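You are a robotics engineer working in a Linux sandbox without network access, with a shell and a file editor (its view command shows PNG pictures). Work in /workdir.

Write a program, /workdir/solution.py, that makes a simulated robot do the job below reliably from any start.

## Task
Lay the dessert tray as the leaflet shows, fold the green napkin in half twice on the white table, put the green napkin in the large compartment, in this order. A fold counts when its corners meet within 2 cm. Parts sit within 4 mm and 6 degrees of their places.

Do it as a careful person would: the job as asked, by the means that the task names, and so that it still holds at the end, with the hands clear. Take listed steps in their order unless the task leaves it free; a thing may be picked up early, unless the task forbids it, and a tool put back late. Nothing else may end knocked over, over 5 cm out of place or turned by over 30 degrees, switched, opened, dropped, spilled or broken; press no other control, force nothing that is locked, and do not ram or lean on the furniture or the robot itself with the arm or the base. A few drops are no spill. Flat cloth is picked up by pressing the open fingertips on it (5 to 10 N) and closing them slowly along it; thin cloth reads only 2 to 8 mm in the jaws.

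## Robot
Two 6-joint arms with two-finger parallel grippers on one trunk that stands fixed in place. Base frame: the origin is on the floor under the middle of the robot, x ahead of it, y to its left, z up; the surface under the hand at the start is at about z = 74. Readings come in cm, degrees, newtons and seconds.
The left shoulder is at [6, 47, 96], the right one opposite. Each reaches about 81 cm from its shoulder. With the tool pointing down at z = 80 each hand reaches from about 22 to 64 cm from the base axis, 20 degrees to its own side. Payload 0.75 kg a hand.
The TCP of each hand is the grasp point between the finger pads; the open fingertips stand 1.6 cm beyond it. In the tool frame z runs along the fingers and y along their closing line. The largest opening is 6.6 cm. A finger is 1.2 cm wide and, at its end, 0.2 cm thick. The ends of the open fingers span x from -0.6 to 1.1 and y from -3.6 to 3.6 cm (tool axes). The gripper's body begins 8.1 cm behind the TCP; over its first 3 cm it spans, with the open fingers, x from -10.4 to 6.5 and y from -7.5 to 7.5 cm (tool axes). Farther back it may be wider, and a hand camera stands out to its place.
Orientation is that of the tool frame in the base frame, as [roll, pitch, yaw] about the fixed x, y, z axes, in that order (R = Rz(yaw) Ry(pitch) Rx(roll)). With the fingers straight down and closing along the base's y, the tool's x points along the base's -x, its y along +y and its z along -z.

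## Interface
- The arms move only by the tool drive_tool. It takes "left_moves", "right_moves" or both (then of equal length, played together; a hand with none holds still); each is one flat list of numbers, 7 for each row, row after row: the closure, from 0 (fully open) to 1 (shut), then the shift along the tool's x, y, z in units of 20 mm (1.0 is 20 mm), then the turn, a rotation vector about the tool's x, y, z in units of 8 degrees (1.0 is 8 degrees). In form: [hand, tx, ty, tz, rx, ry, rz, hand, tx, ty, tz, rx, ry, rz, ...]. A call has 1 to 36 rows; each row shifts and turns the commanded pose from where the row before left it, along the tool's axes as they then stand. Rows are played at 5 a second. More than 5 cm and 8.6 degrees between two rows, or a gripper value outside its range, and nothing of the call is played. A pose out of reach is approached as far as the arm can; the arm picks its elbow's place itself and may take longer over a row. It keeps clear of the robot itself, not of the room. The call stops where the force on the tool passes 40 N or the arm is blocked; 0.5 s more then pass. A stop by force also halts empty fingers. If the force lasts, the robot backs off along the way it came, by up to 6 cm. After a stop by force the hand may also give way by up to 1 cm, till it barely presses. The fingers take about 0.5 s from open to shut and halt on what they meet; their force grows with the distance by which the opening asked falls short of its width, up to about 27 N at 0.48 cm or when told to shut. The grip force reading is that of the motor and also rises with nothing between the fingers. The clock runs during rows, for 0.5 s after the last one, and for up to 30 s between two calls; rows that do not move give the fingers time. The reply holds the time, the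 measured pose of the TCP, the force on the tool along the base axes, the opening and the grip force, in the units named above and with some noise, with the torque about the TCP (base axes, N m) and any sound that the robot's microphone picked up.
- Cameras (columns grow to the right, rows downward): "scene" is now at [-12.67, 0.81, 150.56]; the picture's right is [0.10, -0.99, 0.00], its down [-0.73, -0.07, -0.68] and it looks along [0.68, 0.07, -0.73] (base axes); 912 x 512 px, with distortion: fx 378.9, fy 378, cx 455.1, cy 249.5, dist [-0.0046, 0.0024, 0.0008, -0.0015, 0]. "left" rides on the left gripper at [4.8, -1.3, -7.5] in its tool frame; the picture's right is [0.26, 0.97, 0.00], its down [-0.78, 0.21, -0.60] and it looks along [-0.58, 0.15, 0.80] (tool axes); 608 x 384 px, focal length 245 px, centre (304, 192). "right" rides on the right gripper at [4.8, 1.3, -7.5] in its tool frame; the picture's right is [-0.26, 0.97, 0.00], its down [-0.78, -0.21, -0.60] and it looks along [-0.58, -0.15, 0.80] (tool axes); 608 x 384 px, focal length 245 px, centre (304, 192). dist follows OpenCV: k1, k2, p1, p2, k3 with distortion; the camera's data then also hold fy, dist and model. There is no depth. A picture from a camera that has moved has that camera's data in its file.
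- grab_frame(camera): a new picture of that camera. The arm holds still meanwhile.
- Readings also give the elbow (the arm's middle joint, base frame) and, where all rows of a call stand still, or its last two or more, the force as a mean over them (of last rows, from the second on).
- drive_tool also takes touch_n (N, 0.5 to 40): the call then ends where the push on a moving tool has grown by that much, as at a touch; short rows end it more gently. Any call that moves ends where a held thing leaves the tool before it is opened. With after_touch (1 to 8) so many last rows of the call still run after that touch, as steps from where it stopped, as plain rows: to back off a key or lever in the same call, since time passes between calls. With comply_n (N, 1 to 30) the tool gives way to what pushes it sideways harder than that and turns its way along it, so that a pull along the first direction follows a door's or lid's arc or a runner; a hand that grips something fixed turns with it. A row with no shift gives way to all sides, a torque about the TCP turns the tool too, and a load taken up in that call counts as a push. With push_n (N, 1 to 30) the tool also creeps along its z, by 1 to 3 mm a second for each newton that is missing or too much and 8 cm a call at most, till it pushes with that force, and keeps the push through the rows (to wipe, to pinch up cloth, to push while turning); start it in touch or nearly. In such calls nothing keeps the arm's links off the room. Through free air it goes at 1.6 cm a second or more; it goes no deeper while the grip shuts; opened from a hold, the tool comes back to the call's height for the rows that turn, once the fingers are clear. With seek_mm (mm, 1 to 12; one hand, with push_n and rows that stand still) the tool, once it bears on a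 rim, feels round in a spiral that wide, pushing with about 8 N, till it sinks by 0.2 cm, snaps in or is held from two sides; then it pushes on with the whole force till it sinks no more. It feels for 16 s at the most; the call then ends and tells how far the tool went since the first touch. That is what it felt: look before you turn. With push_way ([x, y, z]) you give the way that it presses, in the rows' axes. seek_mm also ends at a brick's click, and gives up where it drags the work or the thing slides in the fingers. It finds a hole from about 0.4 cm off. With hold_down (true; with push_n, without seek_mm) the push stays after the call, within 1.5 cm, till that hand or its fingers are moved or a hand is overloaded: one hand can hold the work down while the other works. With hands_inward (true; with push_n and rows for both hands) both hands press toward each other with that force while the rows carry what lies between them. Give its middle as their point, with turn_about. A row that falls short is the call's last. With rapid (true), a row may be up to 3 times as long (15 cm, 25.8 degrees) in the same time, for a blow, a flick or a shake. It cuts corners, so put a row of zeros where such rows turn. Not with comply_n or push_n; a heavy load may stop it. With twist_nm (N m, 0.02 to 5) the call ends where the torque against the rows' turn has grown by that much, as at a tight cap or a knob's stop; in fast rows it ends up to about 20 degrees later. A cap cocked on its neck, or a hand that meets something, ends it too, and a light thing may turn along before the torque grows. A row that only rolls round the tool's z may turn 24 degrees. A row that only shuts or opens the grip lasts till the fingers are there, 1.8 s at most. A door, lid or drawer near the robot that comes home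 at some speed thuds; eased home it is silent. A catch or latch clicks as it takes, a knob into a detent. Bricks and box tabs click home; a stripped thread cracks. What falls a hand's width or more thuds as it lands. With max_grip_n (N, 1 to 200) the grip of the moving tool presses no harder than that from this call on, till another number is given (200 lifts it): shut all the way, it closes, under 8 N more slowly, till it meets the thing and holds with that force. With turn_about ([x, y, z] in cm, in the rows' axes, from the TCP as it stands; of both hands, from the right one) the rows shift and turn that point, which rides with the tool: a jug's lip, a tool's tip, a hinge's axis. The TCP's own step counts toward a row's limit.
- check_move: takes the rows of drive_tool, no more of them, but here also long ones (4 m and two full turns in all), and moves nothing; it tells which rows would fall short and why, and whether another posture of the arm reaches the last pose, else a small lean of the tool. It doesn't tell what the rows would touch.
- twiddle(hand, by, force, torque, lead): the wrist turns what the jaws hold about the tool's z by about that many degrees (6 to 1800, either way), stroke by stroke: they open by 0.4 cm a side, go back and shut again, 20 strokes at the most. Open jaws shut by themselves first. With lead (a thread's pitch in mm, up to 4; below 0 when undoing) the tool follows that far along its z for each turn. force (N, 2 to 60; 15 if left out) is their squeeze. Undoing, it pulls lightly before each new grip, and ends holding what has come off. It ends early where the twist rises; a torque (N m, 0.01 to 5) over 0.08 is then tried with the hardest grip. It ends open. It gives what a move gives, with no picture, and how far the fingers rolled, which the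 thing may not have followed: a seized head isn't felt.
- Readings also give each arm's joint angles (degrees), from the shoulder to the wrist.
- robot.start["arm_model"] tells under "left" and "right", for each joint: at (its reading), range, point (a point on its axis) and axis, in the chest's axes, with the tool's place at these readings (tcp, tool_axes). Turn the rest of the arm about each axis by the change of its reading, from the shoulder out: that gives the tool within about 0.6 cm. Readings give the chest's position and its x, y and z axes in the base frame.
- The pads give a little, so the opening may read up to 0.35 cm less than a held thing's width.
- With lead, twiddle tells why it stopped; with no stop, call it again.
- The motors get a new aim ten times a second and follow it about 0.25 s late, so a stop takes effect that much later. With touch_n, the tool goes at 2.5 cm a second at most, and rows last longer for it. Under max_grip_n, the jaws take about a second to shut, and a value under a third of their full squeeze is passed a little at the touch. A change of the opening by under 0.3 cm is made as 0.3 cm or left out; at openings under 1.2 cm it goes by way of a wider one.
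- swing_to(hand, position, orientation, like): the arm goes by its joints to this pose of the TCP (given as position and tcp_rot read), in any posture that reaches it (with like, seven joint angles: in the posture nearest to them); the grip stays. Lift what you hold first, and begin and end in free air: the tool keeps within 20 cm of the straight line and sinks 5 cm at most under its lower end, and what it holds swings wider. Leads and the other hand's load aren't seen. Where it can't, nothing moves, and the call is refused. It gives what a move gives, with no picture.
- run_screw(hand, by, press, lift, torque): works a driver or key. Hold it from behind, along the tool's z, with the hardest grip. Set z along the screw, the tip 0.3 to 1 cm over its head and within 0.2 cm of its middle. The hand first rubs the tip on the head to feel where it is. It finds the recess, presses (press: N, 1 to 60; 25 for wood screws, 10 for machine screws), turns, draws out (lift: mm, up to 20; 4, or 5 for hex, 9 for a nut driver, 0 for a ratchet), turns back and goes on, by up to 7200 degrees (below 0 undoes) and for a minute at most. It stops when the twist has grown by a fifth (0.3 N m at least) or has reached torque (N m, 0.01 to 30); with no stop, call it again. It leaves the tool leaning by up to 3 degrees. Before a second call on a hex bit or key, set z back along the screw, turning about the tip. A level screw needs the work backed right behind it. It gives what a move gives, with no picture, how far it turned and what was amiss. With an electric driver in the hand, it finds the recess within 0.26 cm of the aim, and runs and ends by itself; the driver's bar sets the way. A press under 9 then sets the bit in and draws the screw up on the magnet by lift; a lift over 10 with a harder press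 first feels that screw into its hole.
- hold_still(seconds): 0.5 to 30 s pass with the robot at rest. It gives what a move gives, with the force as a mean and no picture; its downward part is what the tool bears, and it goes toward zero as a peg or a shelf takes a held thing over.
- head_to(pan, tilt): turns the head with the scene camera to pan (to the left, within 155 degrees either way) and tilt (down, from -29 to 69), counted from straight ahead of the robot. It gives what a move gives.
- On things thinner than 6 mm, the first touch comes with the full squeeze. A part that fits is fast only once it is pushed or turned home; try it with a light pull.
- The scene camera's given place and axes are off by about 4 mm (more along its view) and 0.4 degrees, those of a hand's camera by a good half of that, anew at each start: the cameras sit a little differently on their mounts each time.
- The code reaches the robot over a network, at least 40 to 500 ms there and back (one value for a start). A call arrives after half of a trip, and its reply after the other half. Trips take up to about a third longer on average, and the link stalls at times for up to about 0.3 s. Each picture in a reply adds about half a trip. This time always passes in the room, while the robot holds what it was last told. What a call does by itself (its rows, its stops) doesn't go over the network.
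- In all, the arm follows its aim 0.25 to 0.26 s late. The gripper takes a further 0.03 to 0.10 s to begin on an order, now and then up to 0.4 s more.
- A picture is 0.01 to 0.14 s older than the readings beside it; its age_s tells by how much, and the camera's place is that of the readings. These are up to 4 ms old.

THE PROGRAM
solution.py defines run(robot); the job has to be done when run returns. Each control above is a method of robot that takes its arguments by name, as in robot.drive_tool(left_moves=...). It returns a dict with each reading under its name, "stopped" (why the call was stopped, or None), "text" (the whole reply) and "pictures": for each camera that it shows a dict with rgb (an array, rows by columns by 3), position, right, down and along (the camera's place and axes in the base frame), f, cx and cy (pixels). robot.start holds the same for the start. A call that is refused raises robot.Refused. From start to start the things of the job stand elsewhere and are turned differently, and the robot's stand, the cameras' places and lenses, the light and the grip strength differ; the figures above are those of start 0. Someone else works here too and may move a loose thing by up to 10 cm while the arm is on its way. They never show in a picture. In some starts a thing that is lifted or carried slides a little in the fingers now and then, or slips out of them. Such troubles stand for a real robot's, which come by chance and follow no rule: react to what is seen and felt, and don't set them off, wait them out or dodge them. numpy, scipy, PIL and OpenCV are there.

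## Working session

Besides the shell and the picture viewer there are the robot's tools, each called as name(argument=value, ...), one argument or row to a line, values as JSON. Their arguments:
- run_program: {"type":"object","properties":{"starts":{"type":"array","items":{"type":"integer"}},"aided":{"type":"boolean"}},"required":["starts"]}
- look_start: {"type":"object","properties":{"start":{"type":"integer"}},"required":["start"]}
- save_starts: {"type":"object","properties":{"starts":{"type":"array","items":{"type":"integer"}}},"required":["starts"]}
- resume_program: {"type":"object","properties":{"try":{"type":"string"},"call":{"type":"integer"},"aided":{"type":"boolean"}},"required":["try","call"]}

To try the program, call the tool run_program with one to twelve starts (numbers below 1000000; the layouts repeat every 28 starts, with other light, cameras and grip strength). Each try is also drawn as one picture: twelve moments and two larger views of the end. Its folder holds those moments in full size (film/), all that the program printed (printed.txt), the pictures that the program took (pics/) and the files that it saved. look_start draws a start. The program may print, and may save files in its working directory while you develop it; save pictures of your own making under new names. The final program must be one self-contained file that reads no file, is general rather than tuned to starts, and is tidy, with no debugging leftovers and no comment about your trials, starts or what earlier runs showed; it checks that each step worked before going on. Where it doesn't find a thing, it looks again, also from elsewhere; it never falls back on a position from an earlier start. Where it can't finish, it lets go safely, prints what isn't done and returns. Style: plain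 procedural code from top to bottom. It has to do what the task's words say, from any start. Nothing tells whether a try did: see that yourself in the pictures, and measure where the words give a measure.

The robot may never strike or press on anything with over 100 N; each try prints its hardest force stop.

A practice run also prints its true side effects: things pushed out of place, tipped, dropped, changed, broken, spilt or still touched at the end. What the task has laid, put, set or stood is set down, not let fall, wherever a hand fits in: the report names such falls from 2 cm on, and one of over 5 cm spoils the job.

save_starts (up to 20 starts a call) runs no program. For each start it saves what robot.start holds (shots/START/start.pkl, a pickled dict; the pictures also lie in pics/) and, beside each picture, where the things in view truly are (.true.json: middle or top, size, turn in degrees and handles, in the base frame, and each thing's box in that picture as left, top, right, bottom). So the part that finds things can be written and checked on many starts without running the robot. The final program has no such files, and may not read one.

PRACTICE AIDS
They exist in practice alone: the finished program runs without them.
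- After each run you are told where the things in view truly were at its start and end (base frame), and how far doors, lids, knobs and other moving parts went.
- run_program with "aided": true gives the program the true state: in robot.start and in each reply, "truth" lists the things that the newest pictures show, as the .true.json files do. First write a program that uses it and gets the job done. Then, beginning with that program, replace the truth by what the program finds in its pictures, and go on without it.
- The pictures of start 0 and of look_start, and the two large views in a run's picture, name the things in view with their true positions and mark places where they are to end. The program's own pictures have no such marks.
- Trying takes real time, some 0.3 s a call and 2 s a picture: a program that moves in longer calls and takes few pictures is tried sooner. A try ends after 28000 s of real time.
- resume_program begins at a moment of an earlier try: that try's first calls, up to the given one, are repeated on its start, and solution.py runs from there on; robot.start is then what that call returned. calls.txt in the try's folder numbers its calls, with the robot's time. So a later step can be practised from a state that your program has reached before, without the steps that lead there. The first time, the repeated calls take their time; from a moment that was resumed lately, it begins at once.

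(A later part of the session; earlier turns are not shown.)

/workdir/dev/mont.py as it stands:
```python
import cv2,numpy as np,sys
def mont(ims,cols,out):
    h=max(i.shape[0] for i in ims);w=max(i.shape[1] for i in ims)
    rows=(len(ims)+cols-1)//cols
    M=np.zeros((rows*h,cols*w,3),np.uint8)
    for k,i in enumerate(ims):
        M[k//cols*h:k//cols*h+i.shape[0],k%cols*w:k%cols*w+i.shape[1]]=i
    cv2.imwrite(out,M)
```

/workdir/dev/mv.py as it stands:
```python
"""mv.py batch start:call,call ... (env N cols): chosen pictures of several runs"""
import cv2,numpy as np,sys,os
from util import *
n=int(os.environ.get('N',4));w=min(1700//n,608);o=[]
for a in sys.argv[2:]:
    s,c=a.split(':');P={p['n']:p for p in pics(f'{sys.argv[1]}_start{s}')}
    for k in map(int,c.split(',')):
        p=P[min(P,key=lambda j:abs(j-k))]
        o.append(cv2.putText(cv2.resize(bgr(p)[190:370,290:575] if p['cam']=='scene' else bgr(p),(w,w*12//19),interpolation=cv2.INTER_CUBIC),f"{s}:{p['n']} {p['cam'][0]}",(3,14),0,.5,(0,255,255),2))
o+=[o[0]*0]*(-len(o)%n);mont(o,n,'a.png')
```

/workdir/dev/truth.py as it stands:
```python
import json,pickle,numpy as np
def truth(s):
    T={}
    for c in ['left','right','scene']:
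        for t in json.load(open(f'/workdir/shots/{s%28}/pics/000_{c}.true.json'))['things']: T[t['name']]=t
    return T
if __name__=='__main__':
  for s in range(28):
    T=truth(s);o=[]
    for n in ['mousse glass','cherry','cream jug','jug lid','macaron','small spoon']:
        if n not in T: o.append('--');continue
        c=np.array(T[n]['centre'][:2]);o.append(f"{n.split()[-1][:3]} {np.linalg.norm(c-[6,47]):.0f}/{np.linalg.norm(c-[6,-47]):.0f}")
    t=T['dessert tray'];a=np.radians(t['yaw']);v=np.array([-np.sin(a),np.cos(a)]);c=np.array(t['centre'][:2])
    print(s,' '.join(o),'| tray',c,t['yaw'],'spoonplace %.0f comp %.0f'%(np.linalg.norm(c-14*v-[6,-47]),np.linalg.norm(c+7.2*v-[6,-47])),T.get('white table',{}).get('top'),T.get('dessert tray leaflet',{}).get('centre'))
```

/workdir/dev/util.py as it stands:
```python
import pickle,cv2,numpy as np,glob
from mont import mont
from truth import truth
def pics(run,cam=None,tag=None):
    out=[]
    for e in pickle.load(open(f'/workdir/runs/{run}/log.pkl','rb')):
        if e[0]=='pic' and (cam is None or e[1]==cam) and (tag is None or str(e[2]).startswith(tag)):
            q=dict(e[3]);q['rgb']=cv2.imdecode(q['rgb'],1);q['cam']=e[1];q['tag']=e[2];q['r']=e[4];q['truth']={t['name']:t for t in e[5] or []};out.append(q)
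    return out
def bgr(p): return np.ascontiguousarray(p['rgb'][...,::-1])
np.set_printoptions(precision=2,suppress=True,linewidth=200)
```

```bash
cd /workdir/dev; sed -n '/^def gather/,$p' x8.py | cut -c1-200 | head -48; python mv.py 059 7:154,159,161,164 13:202,207,209,212 0:224,229,231,243
```

```text
def gather(hand,pin,inward,depth=0.3,opening=6.6,n=8):
    """one tip pins the cloth at pin, the other sweeps in along inward"""
    w=rot_z(inward)[:,0]
    c,(p,R)=min((hand_pose(hand,at(pin,TABLE)-opening/2*w,inward+s,True,OPENING) for s in(90,-90)),key=lambda o:o[0])
    S['closure'][hand]=1-opening/OPENING
    travel({hand:within_reach(hand,p+6*UP,R)},alone=False)
    move({hand:[(p+0.8*UP,R)]},step=1.5,rest=1);f0=S['reply'][hand+'_force'][2]
    move({hand:[(p-depth*UP,R)]},step=0.5,rest=1);f1=S['reply'][hand+'_force'][2]
    L.tag='pressed';C0=corners()
    drive({hand:[np.r_[c,opening/2/n*w@R/2,0,0,0] for c in np.linspace(S['closure'][hand],1,n+1)[1:]]+[[1,0,0,0,0,0,0]]});S['closure'][hand]=1
    L.tag='shut';C1=corners();yaw=heading(-R[:,0])
    note('GATHER',c,int(yaw),'lean',int(np.degrees(np.arcsin(-R[2,0]))),'f',f1-f0,'tips',fingertips(hand)-at(pin,TABLE),'moved',norm(C1-C0).round(1),'w',width(hand))
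    return yaw
def up_and_down(pin,inward,yaw,length):
    o=rot_z(inward)[:2,0];k=length/16
    guide([{'right':(at(pin+a*k*o,TABLE+z*k),yaw)} for a,z in((0,2),(1.5,7),(5,12),(11,16),(16,20))],1.5,4);snapshot('chang','scene','right')
    guide([{'right':(at(pin+a*k*o,TABLE+z*k),yaw)} for a,z in((19,17.5),(16,15.5),(10,13.5),(5,10),(1,5.5),(-2,1.2))],1.5);snapshot('cdown','scene','right')
    set_jaws(['right'],2.5,2);p,R=tcp('right');move({'right':[(p+6*UP,R)]},step=1.2);gaps('carried')
def main(robot):
    restore(robot)
    inward=-33;pin=np.array([34.4,2.4])+4*rot_z(inward)[:2,0]
    up_and_down(pin,inward,gather('right',pin,inward),15)
def rel(inward):
    C=corners();F=rot_z(inward);D=(C-fingertips('right')*[1,1,0])@F;note('   along',D[:,0].round(1),'aside',D[:,1].round(1),'z',(D[:,2]-TABLE).round(1))
def main(robot):
    restore(robot)
    inward=-33;pin=np.array([34.4,2.4])+4*rot_z(inward)[:2,0]
    yaw=gather('right',pin,inward);o=rot_z(inward)[:2,0];L.tag='';rel(inward)
    guide([{'right':(at(pin+a*o,TABLE+z),yaw)} for a,z in((0,2),(1.5,7),(5,12),(10,15),(14,19))],1.5,1)
    inward=-60;yaw=30;o=rot_z(inward)[:2,0];pin=np.array([42,-3])
    guide([{'right':(at(pin+a*o,TABLE+z),yaw)} for a,z in((18,17),)],1.5,3);rel(inward)
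    for a,z in((15,14.5),(12,13.5),(9,12.5),(5,9.5),(1,5),(-2,1.2),(-4,1.2),(-6,1.2),(-9,1.2),(-12,1.2),(-16,1.2)):
        guide([{'right':(at(pin+a*o,TABLE+z),yaw)}],1.5,0);rel(inward)
    set_jaws(['right'],2.5,2);p,R=tcp('right');move({'right':[(p+6*UP,R)]},step=1.2);rel(inward);gaps('carried')
def rolled(place,yaw,inward,roll):
    p,R=hand_pose('right',place,yaw)[1];Q=rot_z(inward)@rot_y(-roll)@rot_z(-inward)@R
    return place-Q@TIPS,Q
def main(robot):
    restore(robot)
    inward=-33;pin=np.array([34.4,2.4])+4*rot_z(inward)[:2,0]
    yaw=gather('right',pin,inward);o=rot_z(inward)[:2,0];L.tag='';rel(inward)
    guide([{'right':(at(pin+a*o,TABLE+z),yaw)} for a,z in((0,2),(1.5,7),(5,12),(10,15),(14,19))],1.5,1)
    inward=-40;yaw=50;o=rot_z(inward)[:2,0];pin=np.array([33,4])
    base=[(20,17),(17,14.5),(14,13.5),(11,12.5),(7,9.5),(3,5),(0,1.2)]
    long=[(27,17),(26,15.2),(22,14.1),(16,13.3),(11,12),(6,9),(2,5),(0,1.2)]
    short=[(21,17),(21,15),(19,13.8),(11,13),(6,10),(2,5.5),(0,1.2)]
    for name,path,roll,step,dz in (('long',long,0,1.5,0),('short',short,0,1.5,0),('roll',base,45,1.5,0),('fast',base,0,4.5,0),('low',long,0,1.5,-1.2),('high',short,0,1.5,1.2),('base',base,0,1.5,0)):
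        P=[rolled(at(pin+a*o,TABLE+z+dz*z/14),yaw,inward,roll) for a,z in path]
```

View /workdir/dev/a.png

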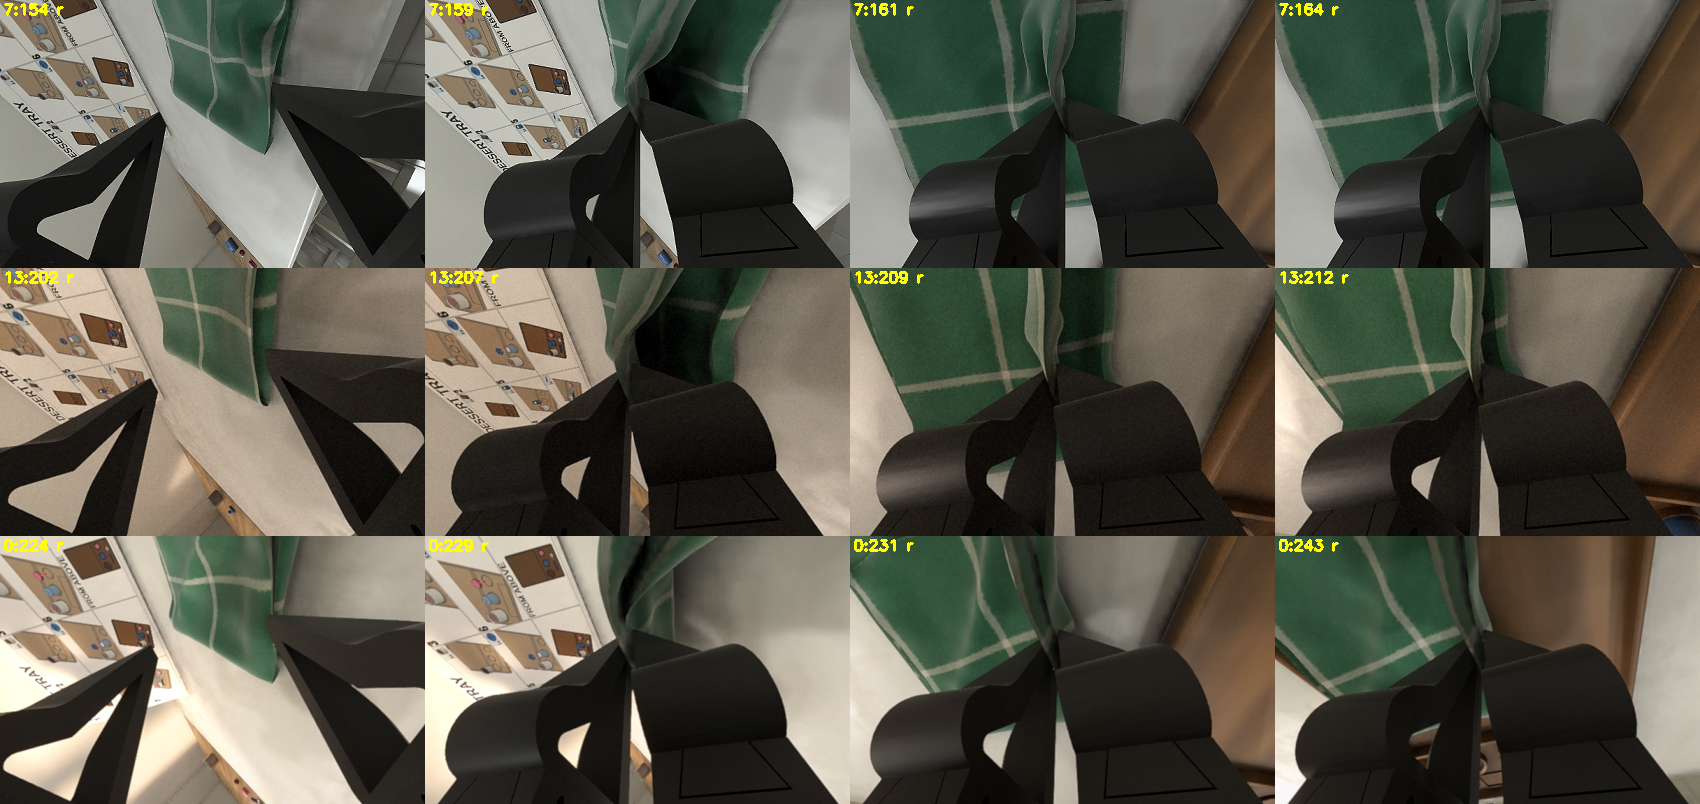

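```bash
cd /workdir/runs; for s in 0 7 13 17 12 23; do grep -h "SCOOP\|edge at\|low \|GATHER\|SQUARE\|INSIDE" 059_start$s/out.txt | head -8 | cut -c1-70 | tr '\n' ';'; echo; done
```

```text
221 SQUARE [42.29  3.02] [17.34 17.76] -4.86 0.89;221 SCOOP 0.74 [33.65  3.75 74.  ] [ 0.75  0.11 -0.65];224 edge at -0.1 0.58;225 low [-2.6, -13.7, 5.0] [-1.19  0.   -0.36];229 GATHER w 0.24 left lying 0.0;251 INSIDE [-10.7  -7. ] [ 6.17 11.87];251 SQUARE [ 56.12 -24.87] [18.5 16.6] -4.4 0.87;259 INSIDE [-9.14 -9.04] [8.22 8.39];
151 SQUARE [42.84  3.33] [17.18 18.13] -6.95 0.88;151 SCOOP 0.95 [34.31  4.37 74.  ] [ 0.77  0.08 -0.63];154 edge at 0.2 0.51;155 low [-5.3, -15.2, 8.3] [-1.19  0.34 -0.1 ];159 GATHER w 0.2 left lying 0.0;181 INSIDE [-20.26  -8.95] [ 8.16 14.52];181 SQUARE [ 58.06 -23.39] [27.35 19.85] -36.87 0.67;181 SQUARE [ 58.06 -23.39] [27.35 19.85] -36.87 0.67;
199 SQUARE [42.67  4.62] [17.58 16.37] -7.28 0.88;199 SCOOP 1.23 [33.95  5.74 74.  ] [ 0.76  0.08 -0.64];202 edge at 0.4 0.49;203 low [-6.1, -17.1, 9.6] [-1.09  0.1   0.16];207 GATHER w 0.18 left lying 0.04;229 INSIDE [-19.85  -7.1 ] [ 6.65 12.15];229 SQUARE [ 58.39 -24.38] [19.77 25.29] -13.35 0.67;229 SQUARE [ 58.39 -24.38] [19.77 25.29] -13.35 0.67;
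269 SQUARE [42.74  4.07] [17.76 16.53] -1.4 0.9;269 SCOOP 0.72 [33.86  4.28 74.  ] [ 0.75  0.15 -0.65];272 edge at 0.0 0.62;273 low [-4.9, -14.5, 10.7] [-1.39  0.1   0.16];277 GATHER w 0.48 left lying 0.0;
311 SQUARE [43.02  3.63] [17.84 16.58] -2.49 0.89;311 SCOOP 0.73 [34.11  4.02 74.  ] [ 0.76  0.14 -0.64];314 edge at -0.4 0.68;315 low [-3.8, -15.3, 7.1] [-1.27  0.04 -0.28];319 GATHER w 0.29 left lying 0.0;
374 SQUARE [41.28  3.59] [17.17 18.12] -15.0 0.86;374 SCOOP 1.66 [32.99  5.81 74.  ] [ 0.74  0.04 -0.67];377 edge at 0.7 0.43;378 low [-4.6, -16.6, 6.2] [-1.22  0.14 -0.37];382 GATHER w 0.36 left lying 0.0;404 INSIDE [ -7.51 -11.71] [10.11  5.71];404 SQUARE [ 53.11 -37.62] [17.33 17.59] -14.53 0.85;
```

```bash
cd /workdir/dev; python mv.py 059 12:265,285,287,293 0:174,193,195,201 7:105,121,123,129 17:229,243,245,251; python - <<'E'
from util import *
for s,ks in ((12,(265,287)),(0,(174,195)),(7,(105,123)),(17,(229,245))):
    for p in pics(f'059_start{s}'):
        if p['n'] in ks: print(s,np.round(p['truth']['green napkin']['own_corners'],1).tolist())
E
```

```text
12 [[28.6, -10.7, 74.5], [27.2, 20.9, 76.2], [51.9, 24.8, 74.1], [50.0, -5.3, 76.0]]
12 [[31.7, -11.4, 74.4], [29.0, 20.6, 76.1], [49.9, 24.7, 74.1], [49.3, -5.5, 75.8]]
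0 [[27.8, -9.0, 74.1], [28.0, 23.0, 75.2], [53.7, 25.1, 74.7], [54.1, -8.2, 74.1]]
0 [[29.9, -9.2, 74.1], [30.3, 23.2, 75.2], [52.0, 24.9, 74.8], [52.1, -8.3, 74.4]]
7 [[35.6, -11.6, 74.1], [56.0, -4.5, 75.4], [57.0, 22.8, 74.1], [31.8, 21.1, 74.2]]
7 [[37.7, -11.6, 74.1], [54.6, -4.8, 75.4], [55.1, 23.5, 74.1], [33.4, 21.3, 74.2]]
17 [[32.2, 27.2, 74.1], [33.3, -3.5, 74.1], [55.0, -7.5, 74.5], [58.5, 25.1, 74.3]]
17 [[34.5, 27.6, 74.1], [34.7, -3.7, 74.1], [53.6, -7.7, 74.3], [56.7, 25.2, 74.3]]
```

View /workdir/dev/a.png

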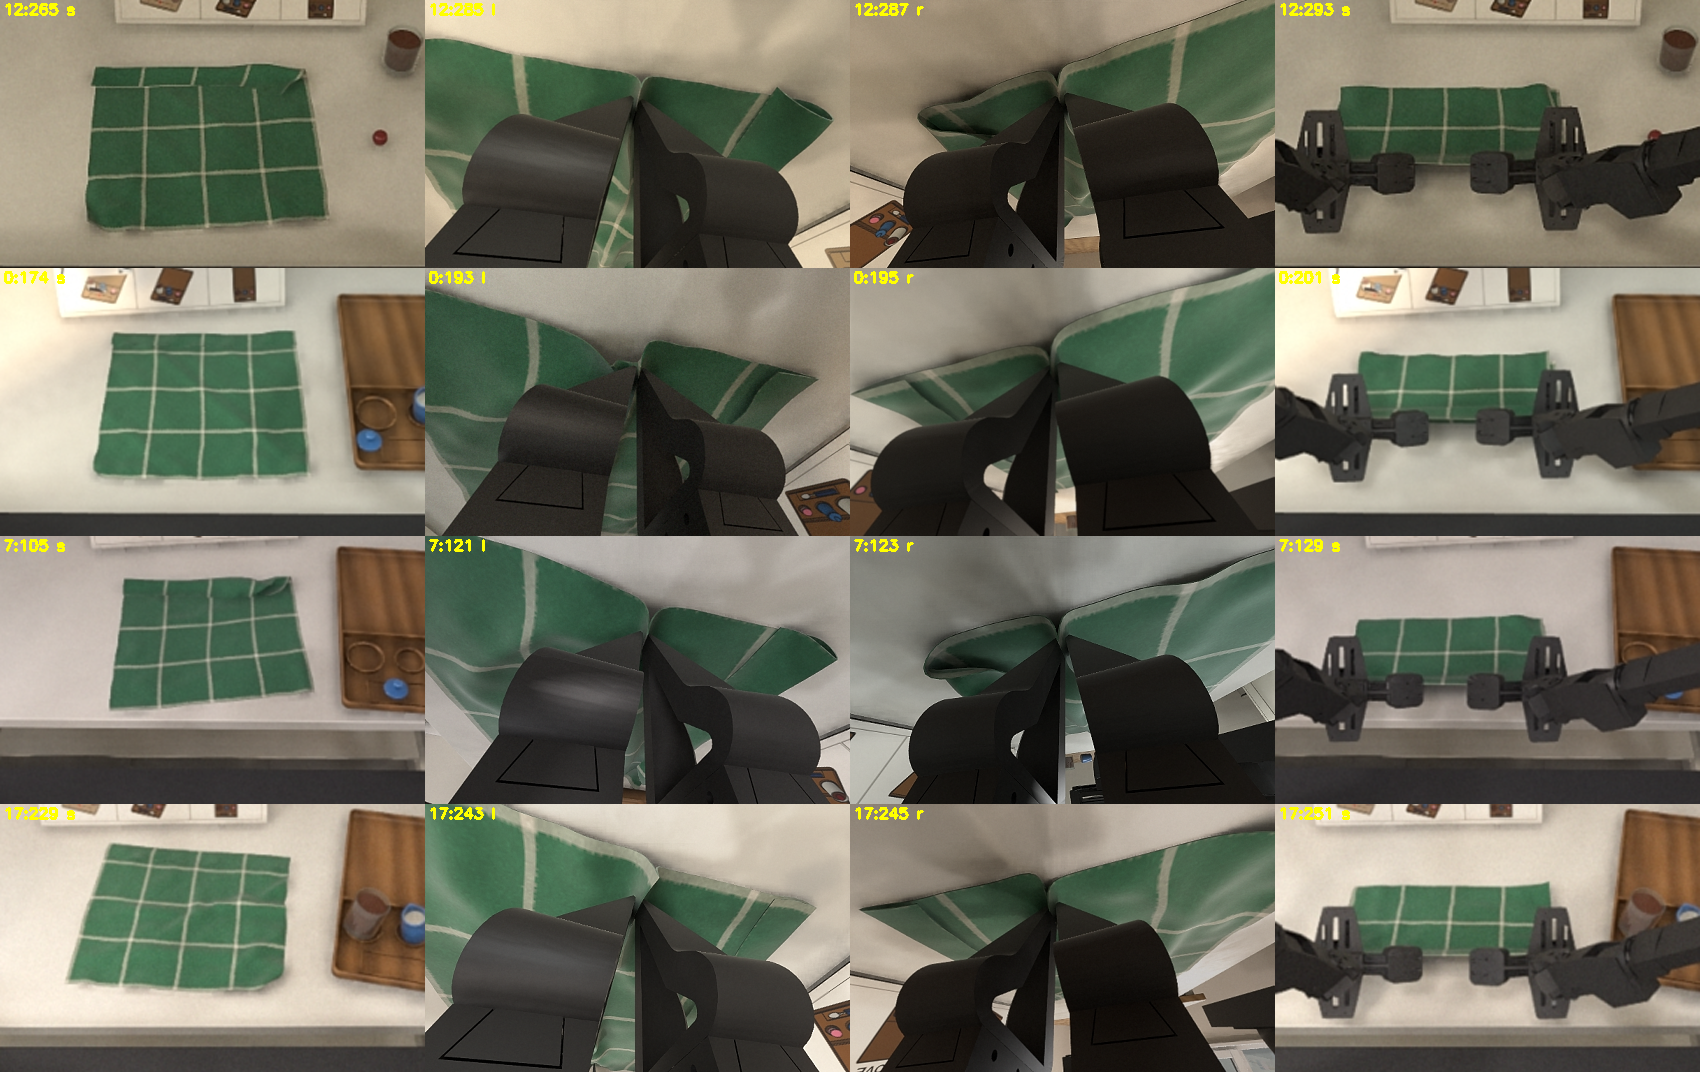

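```bash
cd /workdir/dev; wc -l p*.py; cat p5_cloth.py
```

```text
   267 p1_arm.py
   263 p2_see.py
   341 p3_parts.py
   613 p4_lay.py
   332 p5_cloth.py
   387 p6_fold.py
    13 pv.py
  2216 total
# ---------------------------------------------------------------- seeing the napkin

SIZE = 33.4                                     # of the napkin
PINCH = 5.4                                     # opening from which cloth is pinched up
MARGIN = 1.0                                    # of cloth round each fingertip
PRESS = 0.4                                     # aiming so far under the table presses with 5 to 10 N
HAND_BODY = hand_points(0)[48:]
ANY_TURN = (0, 15, -15, 30, -30, 45, -45, 180, 150, -150)      # of the left hand from a corner's bisector
ALONG_SIDE = (-45,)                             # the jaws close along the napkin's side edge


def green_map(pic, z=TABLE + 0.2):
    green = from_above(pic, pic["green"] * (pic["fingers"] == 0), z) > 0.12
    return cv2.morphologyEx(np.uint8(green), cv2.MORPH_CLOSE, disc(0.75)) > 0


def cloth_map(pic, z=TABLE + 0.2):
    """The cells of the table that the napkin covers in this picture."""
    labels = ndimage.label(green_map(pic, z))[0]
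    return ndimage.binary_fill_holes(labels == 1 + np.bincount(labels.ravel(), minlength=2)[1:].argmax())


def find_napkin(z=TABLE + 0.2):
    """A scene picture with the empty hands out of the way, and the cells that the napkin covers in it."""
    park(*[hand for hand in SIDE if not holds_cloth(hand)])
    for pan in (0.0, 25.0, -25.0):
        turn_head(pan)
        L.tag='state'
        pic = look("scene")
        L.tag=''
        cloth = cloth_map(pic, z)
        if area(cloth) > 0.02:
            return pic, cloth
    raise Unfinished("the napkin is nowhere to be seen")


def outline(cloth):
    """Points round the cloth, a cell apart."""
    rings = cv2.findContours(np.uint8(cloth), cv2.RETR_EXTERNAL, cv2.CHAIN_APPROX_NONE)[0]
    ring = MAP_ORIGIN + CELL * max(rings, key=len)[:, 0, ::-1]
    ring = ndimage.gaussian_filter1d(ring, 1.2, axis=0, mode="wrap")
    length = np.cumsum(norm(ring - np.roll(ring, 1, 0)))
    return np.stack([np.interp(np.arange(0, length[-1], CELL), length, c, period=length[-1]) for c in ring.T], 1)


def corners_of(ring):
    """The outline's corners: place, way inward, and how far each is from being sharp and square."""
    soft = ndimage.uniform_filter1d(ring, 5, axis=0, mode="wrap")
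    a, b = np.roll(soft, 5, 0), np.roll(soft, -5, 0)
    u, v = unit(np.roll(soft, 14, 0) - a), unit(np.roll(soft, -14, 0) - b)
    angle = np.degrees(np.arctan2(cross(u, v), np.sum(u * v, 1))) * np.sign(-cross(ring, np.roll(ring, -1, 0)).sum()) % 360
    bend = norm(np.roll(ring, 10, 0) + np.roll(ring, -10, 0) - 2 * ring) * (angle < 150)
    found = []
    for k in np.flatnonzero((bend == ndimage.maximum_filter1d(bend, 17, mode="wrap")) & (bend > 1.5)):
        place = a[k] + u[k] * np.clip(cross(b[k] - a[k], v[k]) / cross(u[k], v[k]), -2, 0)
        found.append({"place": place, "inward": unit(u[k] + v[k]), "angle": angle[k], "index": k,
                      "blunt": norm(ring - place).min()})
    return found


def area(cloth):
    """How much of the table the napkin covers, as a share of its own size."""
    return cloth.sum() * (CELL / SIZE) ** 2


def square_of(cloth):
    """The middle, the sides, the heading and the fullness of the smallest rectangle round the cloth."""
    middle, sides, yaw = cv2.minAreaRect(np.float32(MAP_XY[cloth]))
    sides = np.array(sides[::-1] if round(yaw / 90) % 2 else sides)
    return np.array(middle), sides, yaw - 90 * round(yaw / 90), cloth.sum() * CELL ** 2 / np.prod(sides + CELL)


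def stripe(pic, cloth, through, way, reach=4.0):
    """The points, from edge to edge, of the napkin's white stripe that runs this way near that place."""
    F, aside, along = rot_z(way)[:2, :2], np.arange(-reach - 0.75, reach + 0.8, CELL), np.arange(-22, 22, 2 * CELL)
    points = through + np.stack(np.meshgrid(along, aside, indexing="ij"), -1) @ F.T
    pale = np.log(0.06 + sample(pic["rgb"][..., 0], project(pic, np.dstack([points, np.full(points.shape[:2], TABLE + 0.3)]))))
    points = points[:, 3:-3]
    score = np.clip(pale[:, 3:-3] - np.maximum(pale[:, :-6], pale[:, 6:]), 0, 0.4) * on_map(cloth, points)
    jump = 0.03 * (np.arange(score.shape[1])[:, None] - np.arange(score.shape[1])) ** 2
    for k in range(1, len(score)):
        score[k] += (score[k - 1] - jump).max(1)
    path = [score[-1].argmax()]
    for row in score[-2::-1]:
        path.append((row - jump[path[-1]]).argmax())
    line = ndimage.zoom(ndimage.gaussian_filter1d(points[np.arange(len(path)), path[::-1]], 1.5, axis=0), (4, 1), order=1)
    return line[on_map(cloth, line)]


# ---------------------------------------------------------------- handling cloth

def fingertips(hand):
    p, R = tcp(hand)
    return p + R @ TIPS


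def holds_cloth(*hands):
    return all(S["closure"][hand] == 1 and width(hand) > 0.05 for hand in hands)


def hand_pose(hand, place, yaw, level_tips=False, opening=0.0):
    """The cost and the pose of the most upright hand whose fingertips are at that place."""
    options = []
    for lean in (0, 10, -10, 20, -20, 30, -30, 40, 48, 56):
        R = tool_axes(yaw, lean, None if level_tips else bearing(hand, place))
        p = place - R @ TIPS + 0.47 * abs(R[2, 0]) * UP
        body, spare = p + hand_points(opening)[12:] @ R.T, ease(hand, p, R)
        blocked = spare < 0 or (body[:, 2] < on_map(S["relief"], body)).any()
        options.append(((lean / 30) ** 2 + 4 * np.exp(-spare / 10) + 1000 * blocked, (p, R)))
    return min(options, key=lambda option: option[0])


def plan_pinch(hand, cloth, corner, turns):
    """The cost, spot and yaw of the pinch nearest to a corner that has both fingertips well on the cloth."""
    depth = CELL * ndimage.distance_transform_edt(cloth)
    spots = MAP_XY[(norm(MAP_XY - corner["place"]) < 9) & (depth > MARGIN)]
    plans = [(1000, None, None)]
    for turn in turns:
        yaw = heading(corner["inward"]) + SIDE[hand] * turn
        tip = PINCH / 2 * rot_z(yaw)[:2, 1]
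        good = spots[np.minimum(on_map(depth, spots + tip), on_map(depth, spots - tip)) > MARGIN]
        if len(good):
            spot = good[norm(good - corner["place"]).argmin()]
            cost = hand_pose(hand, at(spot, TABLE), yaw, True, OPENING)[0]
            plans.append((cost + norm(spot - corner["place"]) / 2 + min(abs(turn) / 45, 2), spot, yaw))
    return min(plans, key=lambda plan: plan[0])


def hover(poses, cloth, opening=PINCH):
    """Bring the open hands over their poses; returns their pictures, or None if the napkin lies otherwise now."""
    for hand in poses:
        S["closure"][hand] = 1 - opening / OPENING
    travel({hand: within_reach(hand, p + 4.5 * UP - R[:, 2], R) for hand, (p, R) in poses.items()}, alone=False)
    L.tag='above'
    pics = {hand: look(hand) for hand in poses}
    L.tag=''
    for hand, pic in pics.items():
        tips = poses[hand][0] + poses[hand][1] @ TIPS
        shown = (from_above(pic, pic["fingers"], tips[2], 1) == 0) & (norm(MAP_XY - tips[:2]) < 12)
        differ = (green_map(pic, tips[2] + 0.2) != cloth) & shown
        note("differ", CELL * ndimage.distance_transform_edt(differ).max())
        if cv2.erode(np.uint8(differ), disc(2.75)).any():
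            return None
    return pics


def press_on(poses, depth=PRESS, exact=False):
    """Press the fingertips on the cloth."""
    move({hand: [(p + (1.2 if exact else 0.8) * UP, R)] for hand, (p, R) in poses.items()}, step=1.2, rest=1)
    for hand, (p, R) in poses.items() if exact else []:
        settle(hand, p + 0.7 * UP, -UP, within=0.1, press=1.4)
    free = {hand: S["reply"][hand + "_force"][2] for hand in poses}
    move({hand: [(p - depth * UP, R)] for hand, (p, R) in poses.items()}, step=0.5, rest=1)
    for _ in range(2):
        light = [hand for hand in poses if S["reply"][hand + "_force"][2] - free[hand] < 5]
        if light:
            drive({hand: [np.r_[S["closure"][hand], -0.2 * UP @ poses[hand][1], 0, 0, 0]] for hand in light})
    [note("press", hand, "lean", int(np.degrees(np.arcsin(-R[2, 0]))), "f", S["reply"][hand + "_force"][2] - free[hand], (fingertips(hand) - p - R @ TIPS) @ rot_z(heading(-R[:, 0]))) for hand, (p, R) in poses.items()]


def lift(hands, height):
    move({hand: [(tcp(hand)[0] + height * UP, tcp(hand)[1])] for hand in hands}, step=1.2)


def pinch(poses):
    """Press the open fingertips on the cloth and close them along it; tells whether it is held."""
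    press_on(poses)
    if set_jaws(poses, 0, 4):
        set_jaws(poses, 0)
    lift(poses, 2.4)
    return holds_cloth(*poses)


def take_corners(cloth, corners, turns):
    """Pinch up a corner with each of these hands; tells whether they are held."""
    poses = {}
    for hand, corner in corners.items():
        cost, spot, yaw = plan_pinch(hand, cloth, corner, turns)
        if cost >= 1000:
            return False
        S["twist"][hand] = wrap(yaw - heading(corner["inward"]))
        poses[hand] = hand_pose(hand, at(spot, TABLE), yaw, True, OPENING)[1]
    return bool(hover(poses, cloth)) and pinch(poses)


def hands_apart():
    return norm(fingertips("left") - fingertips("right"))


def let_go(*hands):
    """Lower what these hands hold to the table, open them and lift them clear."""
    high = [hand for hand in hands if holds_cloth(hand) and fingertips(hand)[2] > TABLE + 4]
    if high:
        guide([{hand: (at(np.maximum(fingertips(hand)[:2], [S["edge"] + 16, S["lane"] + 8]), z), heading(-tcp(hand)[1][:, 0]))
                for hand in high} for z in (fingertips(high[0])[2], TABLE + 3.5)])
    set_jaws(hands, PINCH, 3)
    move({hand: [within_reach(hand, tcp(hand)[0] + 5 * UP - 2 * tcp(hand)[1][:, 2], tcp(hand)[1])] for hand in hands}, step=1.5)


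def guide(stops, step=2.0, rest=1):
    """Take the fingertips through places; each stop gives a hand's place and yaw. Tells whether the cloth is kept."""
    routes = {hand: [hand_pose(hand, *stop[hand])[1] for stop in stops] for hand in stops[0]}
    move({hand: way(hand, *route[0]) + route[1:] for hand, route in routes.items()}, step, rest)
    return holds_cloth(*routes)


def find_room():
    """Note the y at which the right hand can work clear of the tray, and how far out both hands can go."""
    S["relief"] = cv2.dilate(relief(without=NAPKIN), disc(1.5))
    rows = (MAP_XY[:, 0, 0] > S["edge"] + 2) & (MAP_XY[:, 0, 0] < S["edge"] + 30)
    taken = (S["relief"][rows] > TABLE).any(0) & (MAP_XY[0, :, 1] < 0)
    S["lane"] = max(MAP_XY[0, taken, 1].max(initial=-99) + 6.5, -6.0)
    S["far"] = min(60, 45.5 + before_leaflet(np.linspace([50, -10], [50, 30])).min())


def trail():
    """Let the napkin hang from the left hand, then draw it out along the table, so that a corner trails."""
    start, out = np.array([S["edge"] + 7, S["lane"] + 2]), rot_z(68)[:2, 0]
    yaw = -100 + S["twist"]["left"]
    return (guide([{"left": (at(fingertips("left"), TABLE + 16), heading(-tcp("left")[1][:, 0]))}], 3.5, 0)
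            and guide([{"left": (at(start + 6 * out, TABLE + 42), yaw)}], 3.5, 3)
            and guide([{"left": (at(start + far * out, TABLE + z), yaw)} for far, z in ((0, 39), (17, 22), (35, 3), (38, 1))], 2.5))


def abreast(x, z, span):
    """A stop with both hands side by side, z above the table."""
    return {hand: (np.array([x, S["lane"] + span * (hand == "left"), TABLE + z]), -45 * SIDE[hand] + S["twist"][hand])
            for hand in SIDE}


def hang_and_lay(span, release=True):
    """Lift the napkin with both hands, hold it taut and lay it down outward, so that its free edge lies nearest."""
    lifted = {hand: (at(fingertips(hand), TABLE + 16), heading(-tcp(hand)[1][:, 0])) for hand in SIDE}
    last = min(S["edge"] + 31, S["far"] - 2)
    first = max(last - 31, 22)
    ok = guide([lifted], 3.0, 0) and guide([abreast(first + 2, 33, span)], 3.0, 3)
    path = [(0, 29), (0.05, 26.3), (0.23, 25), (0.43, 22), (0.65, 16), (0.87, 8), (1, 1.5)]
    ok = ok and guide([abreast(first + share * (last - first), z, span) for share, z in path], 2.5)
    if ok and release:
        set_jaws(SIDE, PINCH, 2)
        guide([abreast(last + 2, 6, span)], 1.5, 0)
    return ok


def middle_stripe(pic, cloth):
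    """The stripe across the middle of the napkin, if that lies flat enough to be folded along it."""
    middle, sides, yaw, fullness = square_of(cloth)
    note("FLAT", middle, sides, yaw, fullness)
    if sides[0] < 27 or sides[1] < 31.5 or fullness < 0.85 or abs(yaw) > 20:
        return None
    F = rot_z(yaw)[:2, :2]
    lines = [stripe(pic, cloth, middle + (k * SIZE / 4 - sides[0] / 2 - 0.5) * F[:, 0], 90 + yaw, 2.75) for k in (1, 2, 3)]
    if min(len(line) for line in lines) < 200:
        return None
    chord, spacing = lines[1][-1] - lines[1][0], np.diff([line[[14, -15]] @ F[:, 0] for line in lines], axis=0)
    note("STRIPE", norm(chord), np.ptp(cross(lines[1], unit(chord))), heading(chord), spacing.ravel())
    straight = norm(chord) > 31.2 and np.ptp(cross(lines[1], unit(chord))) < 1.2
    return lines[1] if straight and abs(spacing - 8).max() < 1.6 else None


def fetch(cloth):
    """Bring the napkin to the middle of the table with the hand that reaches it better."""
    depth = CELL * ndimage.distance_transform_edt(cloth)
    spots = [at(spot, TABLE + TRAY_FLOOR * on_tray(at(spot, 0))) for spot in MAP_XY[depth > min(3.5, 0.7 * depth.max())]]
    plans = [(*hand_pose(hand, spot, bearing(hand, spot), True, OPENING), hand)
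             for hand in SIDE for spot in spots[::1 + len(spots) // 40]]
    cost, pose, hand = min(plans, key=lambda plan: plan[0])
    if cost >= 1000:
        raise Unfinished("the napkin is out of reach")
    if hover({hand: pose}, cloth) and pinch({hand: pose}):
        there = np.array([S["edge"] + 16, 14.0 - 4 * SIDE[hand]])
        guide([{hand: (at(place, TABLE + z), bearing(hand, place))}
               for place, z in ((fingertips(hand), 14), (at(pose[0], 0) * [0.9, 1, 1], 38), (there, 38), (there, 4))], 3.0)
    let_go(hand)


def take_next_corner(cloth, corners):
    """With the napkin held, take a further corner and lay the napkin down by both; tells whether that went well.

    The right hand takes the corner farthest from the left one; then the left hand changes to a corner next to that.
    """
    both = holds_cloth(*SIDE)
    hand, other, turns = ("left", "right", ALONG_SIDE) if both else ("right", "left", ANY_TURN)
    costs = []
    for corner in corners:
        far = norm(corner["place"] - fingertips(other)[:2])
        costs.append((abs(far - 28) if both else -far) / 2 + abs(corner["angle"] - 90) / 10 + 2 * corner["blunt"]
                     + plan_pinch(hand, cloth, corner, turns)[0] / 2)
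    if min(costs, default=100) >= 100 or area(cloth) > 0.52:
        return False
    if both:
        let_go(hand)
    return (take_corners(cloth, {hand: corners[np.argmin(costs)]}, turns)
            and hang_and_lay(min(hands_apart() + 2, 30 if both else 39), release=both))


def spread_out():
    """Open the napkin out; returns the cells that it covers and its middle stripe."""
    passes = [0.58, 0.68]                       # by the near corners: how much of the napkin must show for each
    outermost = 1                               # a napkin that stayed doubled is taken by its side, not by a tip
    for _ in range(40):
        held = [hand for hand in SIDE if holds_cloth(hand)]
        pic, cloth = find_napkin()
        ring = outline(cloth)
        corners = [corner for corner in corners_of(ring)
                   if all(norm(corner["place"] - fingertips(hand)[:2]) > 12 for hand in held)]
        note("STATE", S["reply"]["t"], held, area(cloth), [(c['place'].round().tolist(), int(c['angle'])) for c in corners])
        if held:
            if not take_next_corner(cloth, corners):
                let_go(*SIDE)
                outermost = -outermost if len(held) == 2 else outermost
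            continue
        line = middle_stripe(pic, cloth)
        if line is not None:
            return cloth, line
        near = {hand: {"place": ring[(ring @ [1, -SIDE[hand]]).argmin()], "inward": unit(np.array([1, -SIDE[hand]]))}
                for hand in SIDE}
        if (passes and area(cloth) > passes[0] and 24 < norm(near["left"]["place"] - near["right"]["place"]) < 36
                and all(plan_pinch(hand, cloth, near[hand], ALONG_SIDE)[0] < 100 for hand in SIDE)):
            passes, outermost = passes[1:], 1
            if not (take_corners(cloth, near, ALONG_SIDE) and hang_and_lay(np.clip(hands_apart() + 2, 26, 30.3))):
                let_go(*SIDE)
            continue
        passes = [0.5, 0.65, 0.7]
        tips = corners + [{"place": p, "inward": unit(ring.mean(0) - p)} for p in ring[::20]]
        costs = [plan_pinch("left", cloth, tip, ANY_TURN)[0] - outermost * norm(tip["place"] - ring.mean(0))
                 for tip in tips]
        if min(costs) > 100:
            fetch(cloth)
        elif not (take_corners(cloth, {"left": tips[np.argmin(costs)]}, ANY_TURN) and trail()):
            let_go("left")
    raise Unfinished("the napkin could not be spread out")
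```

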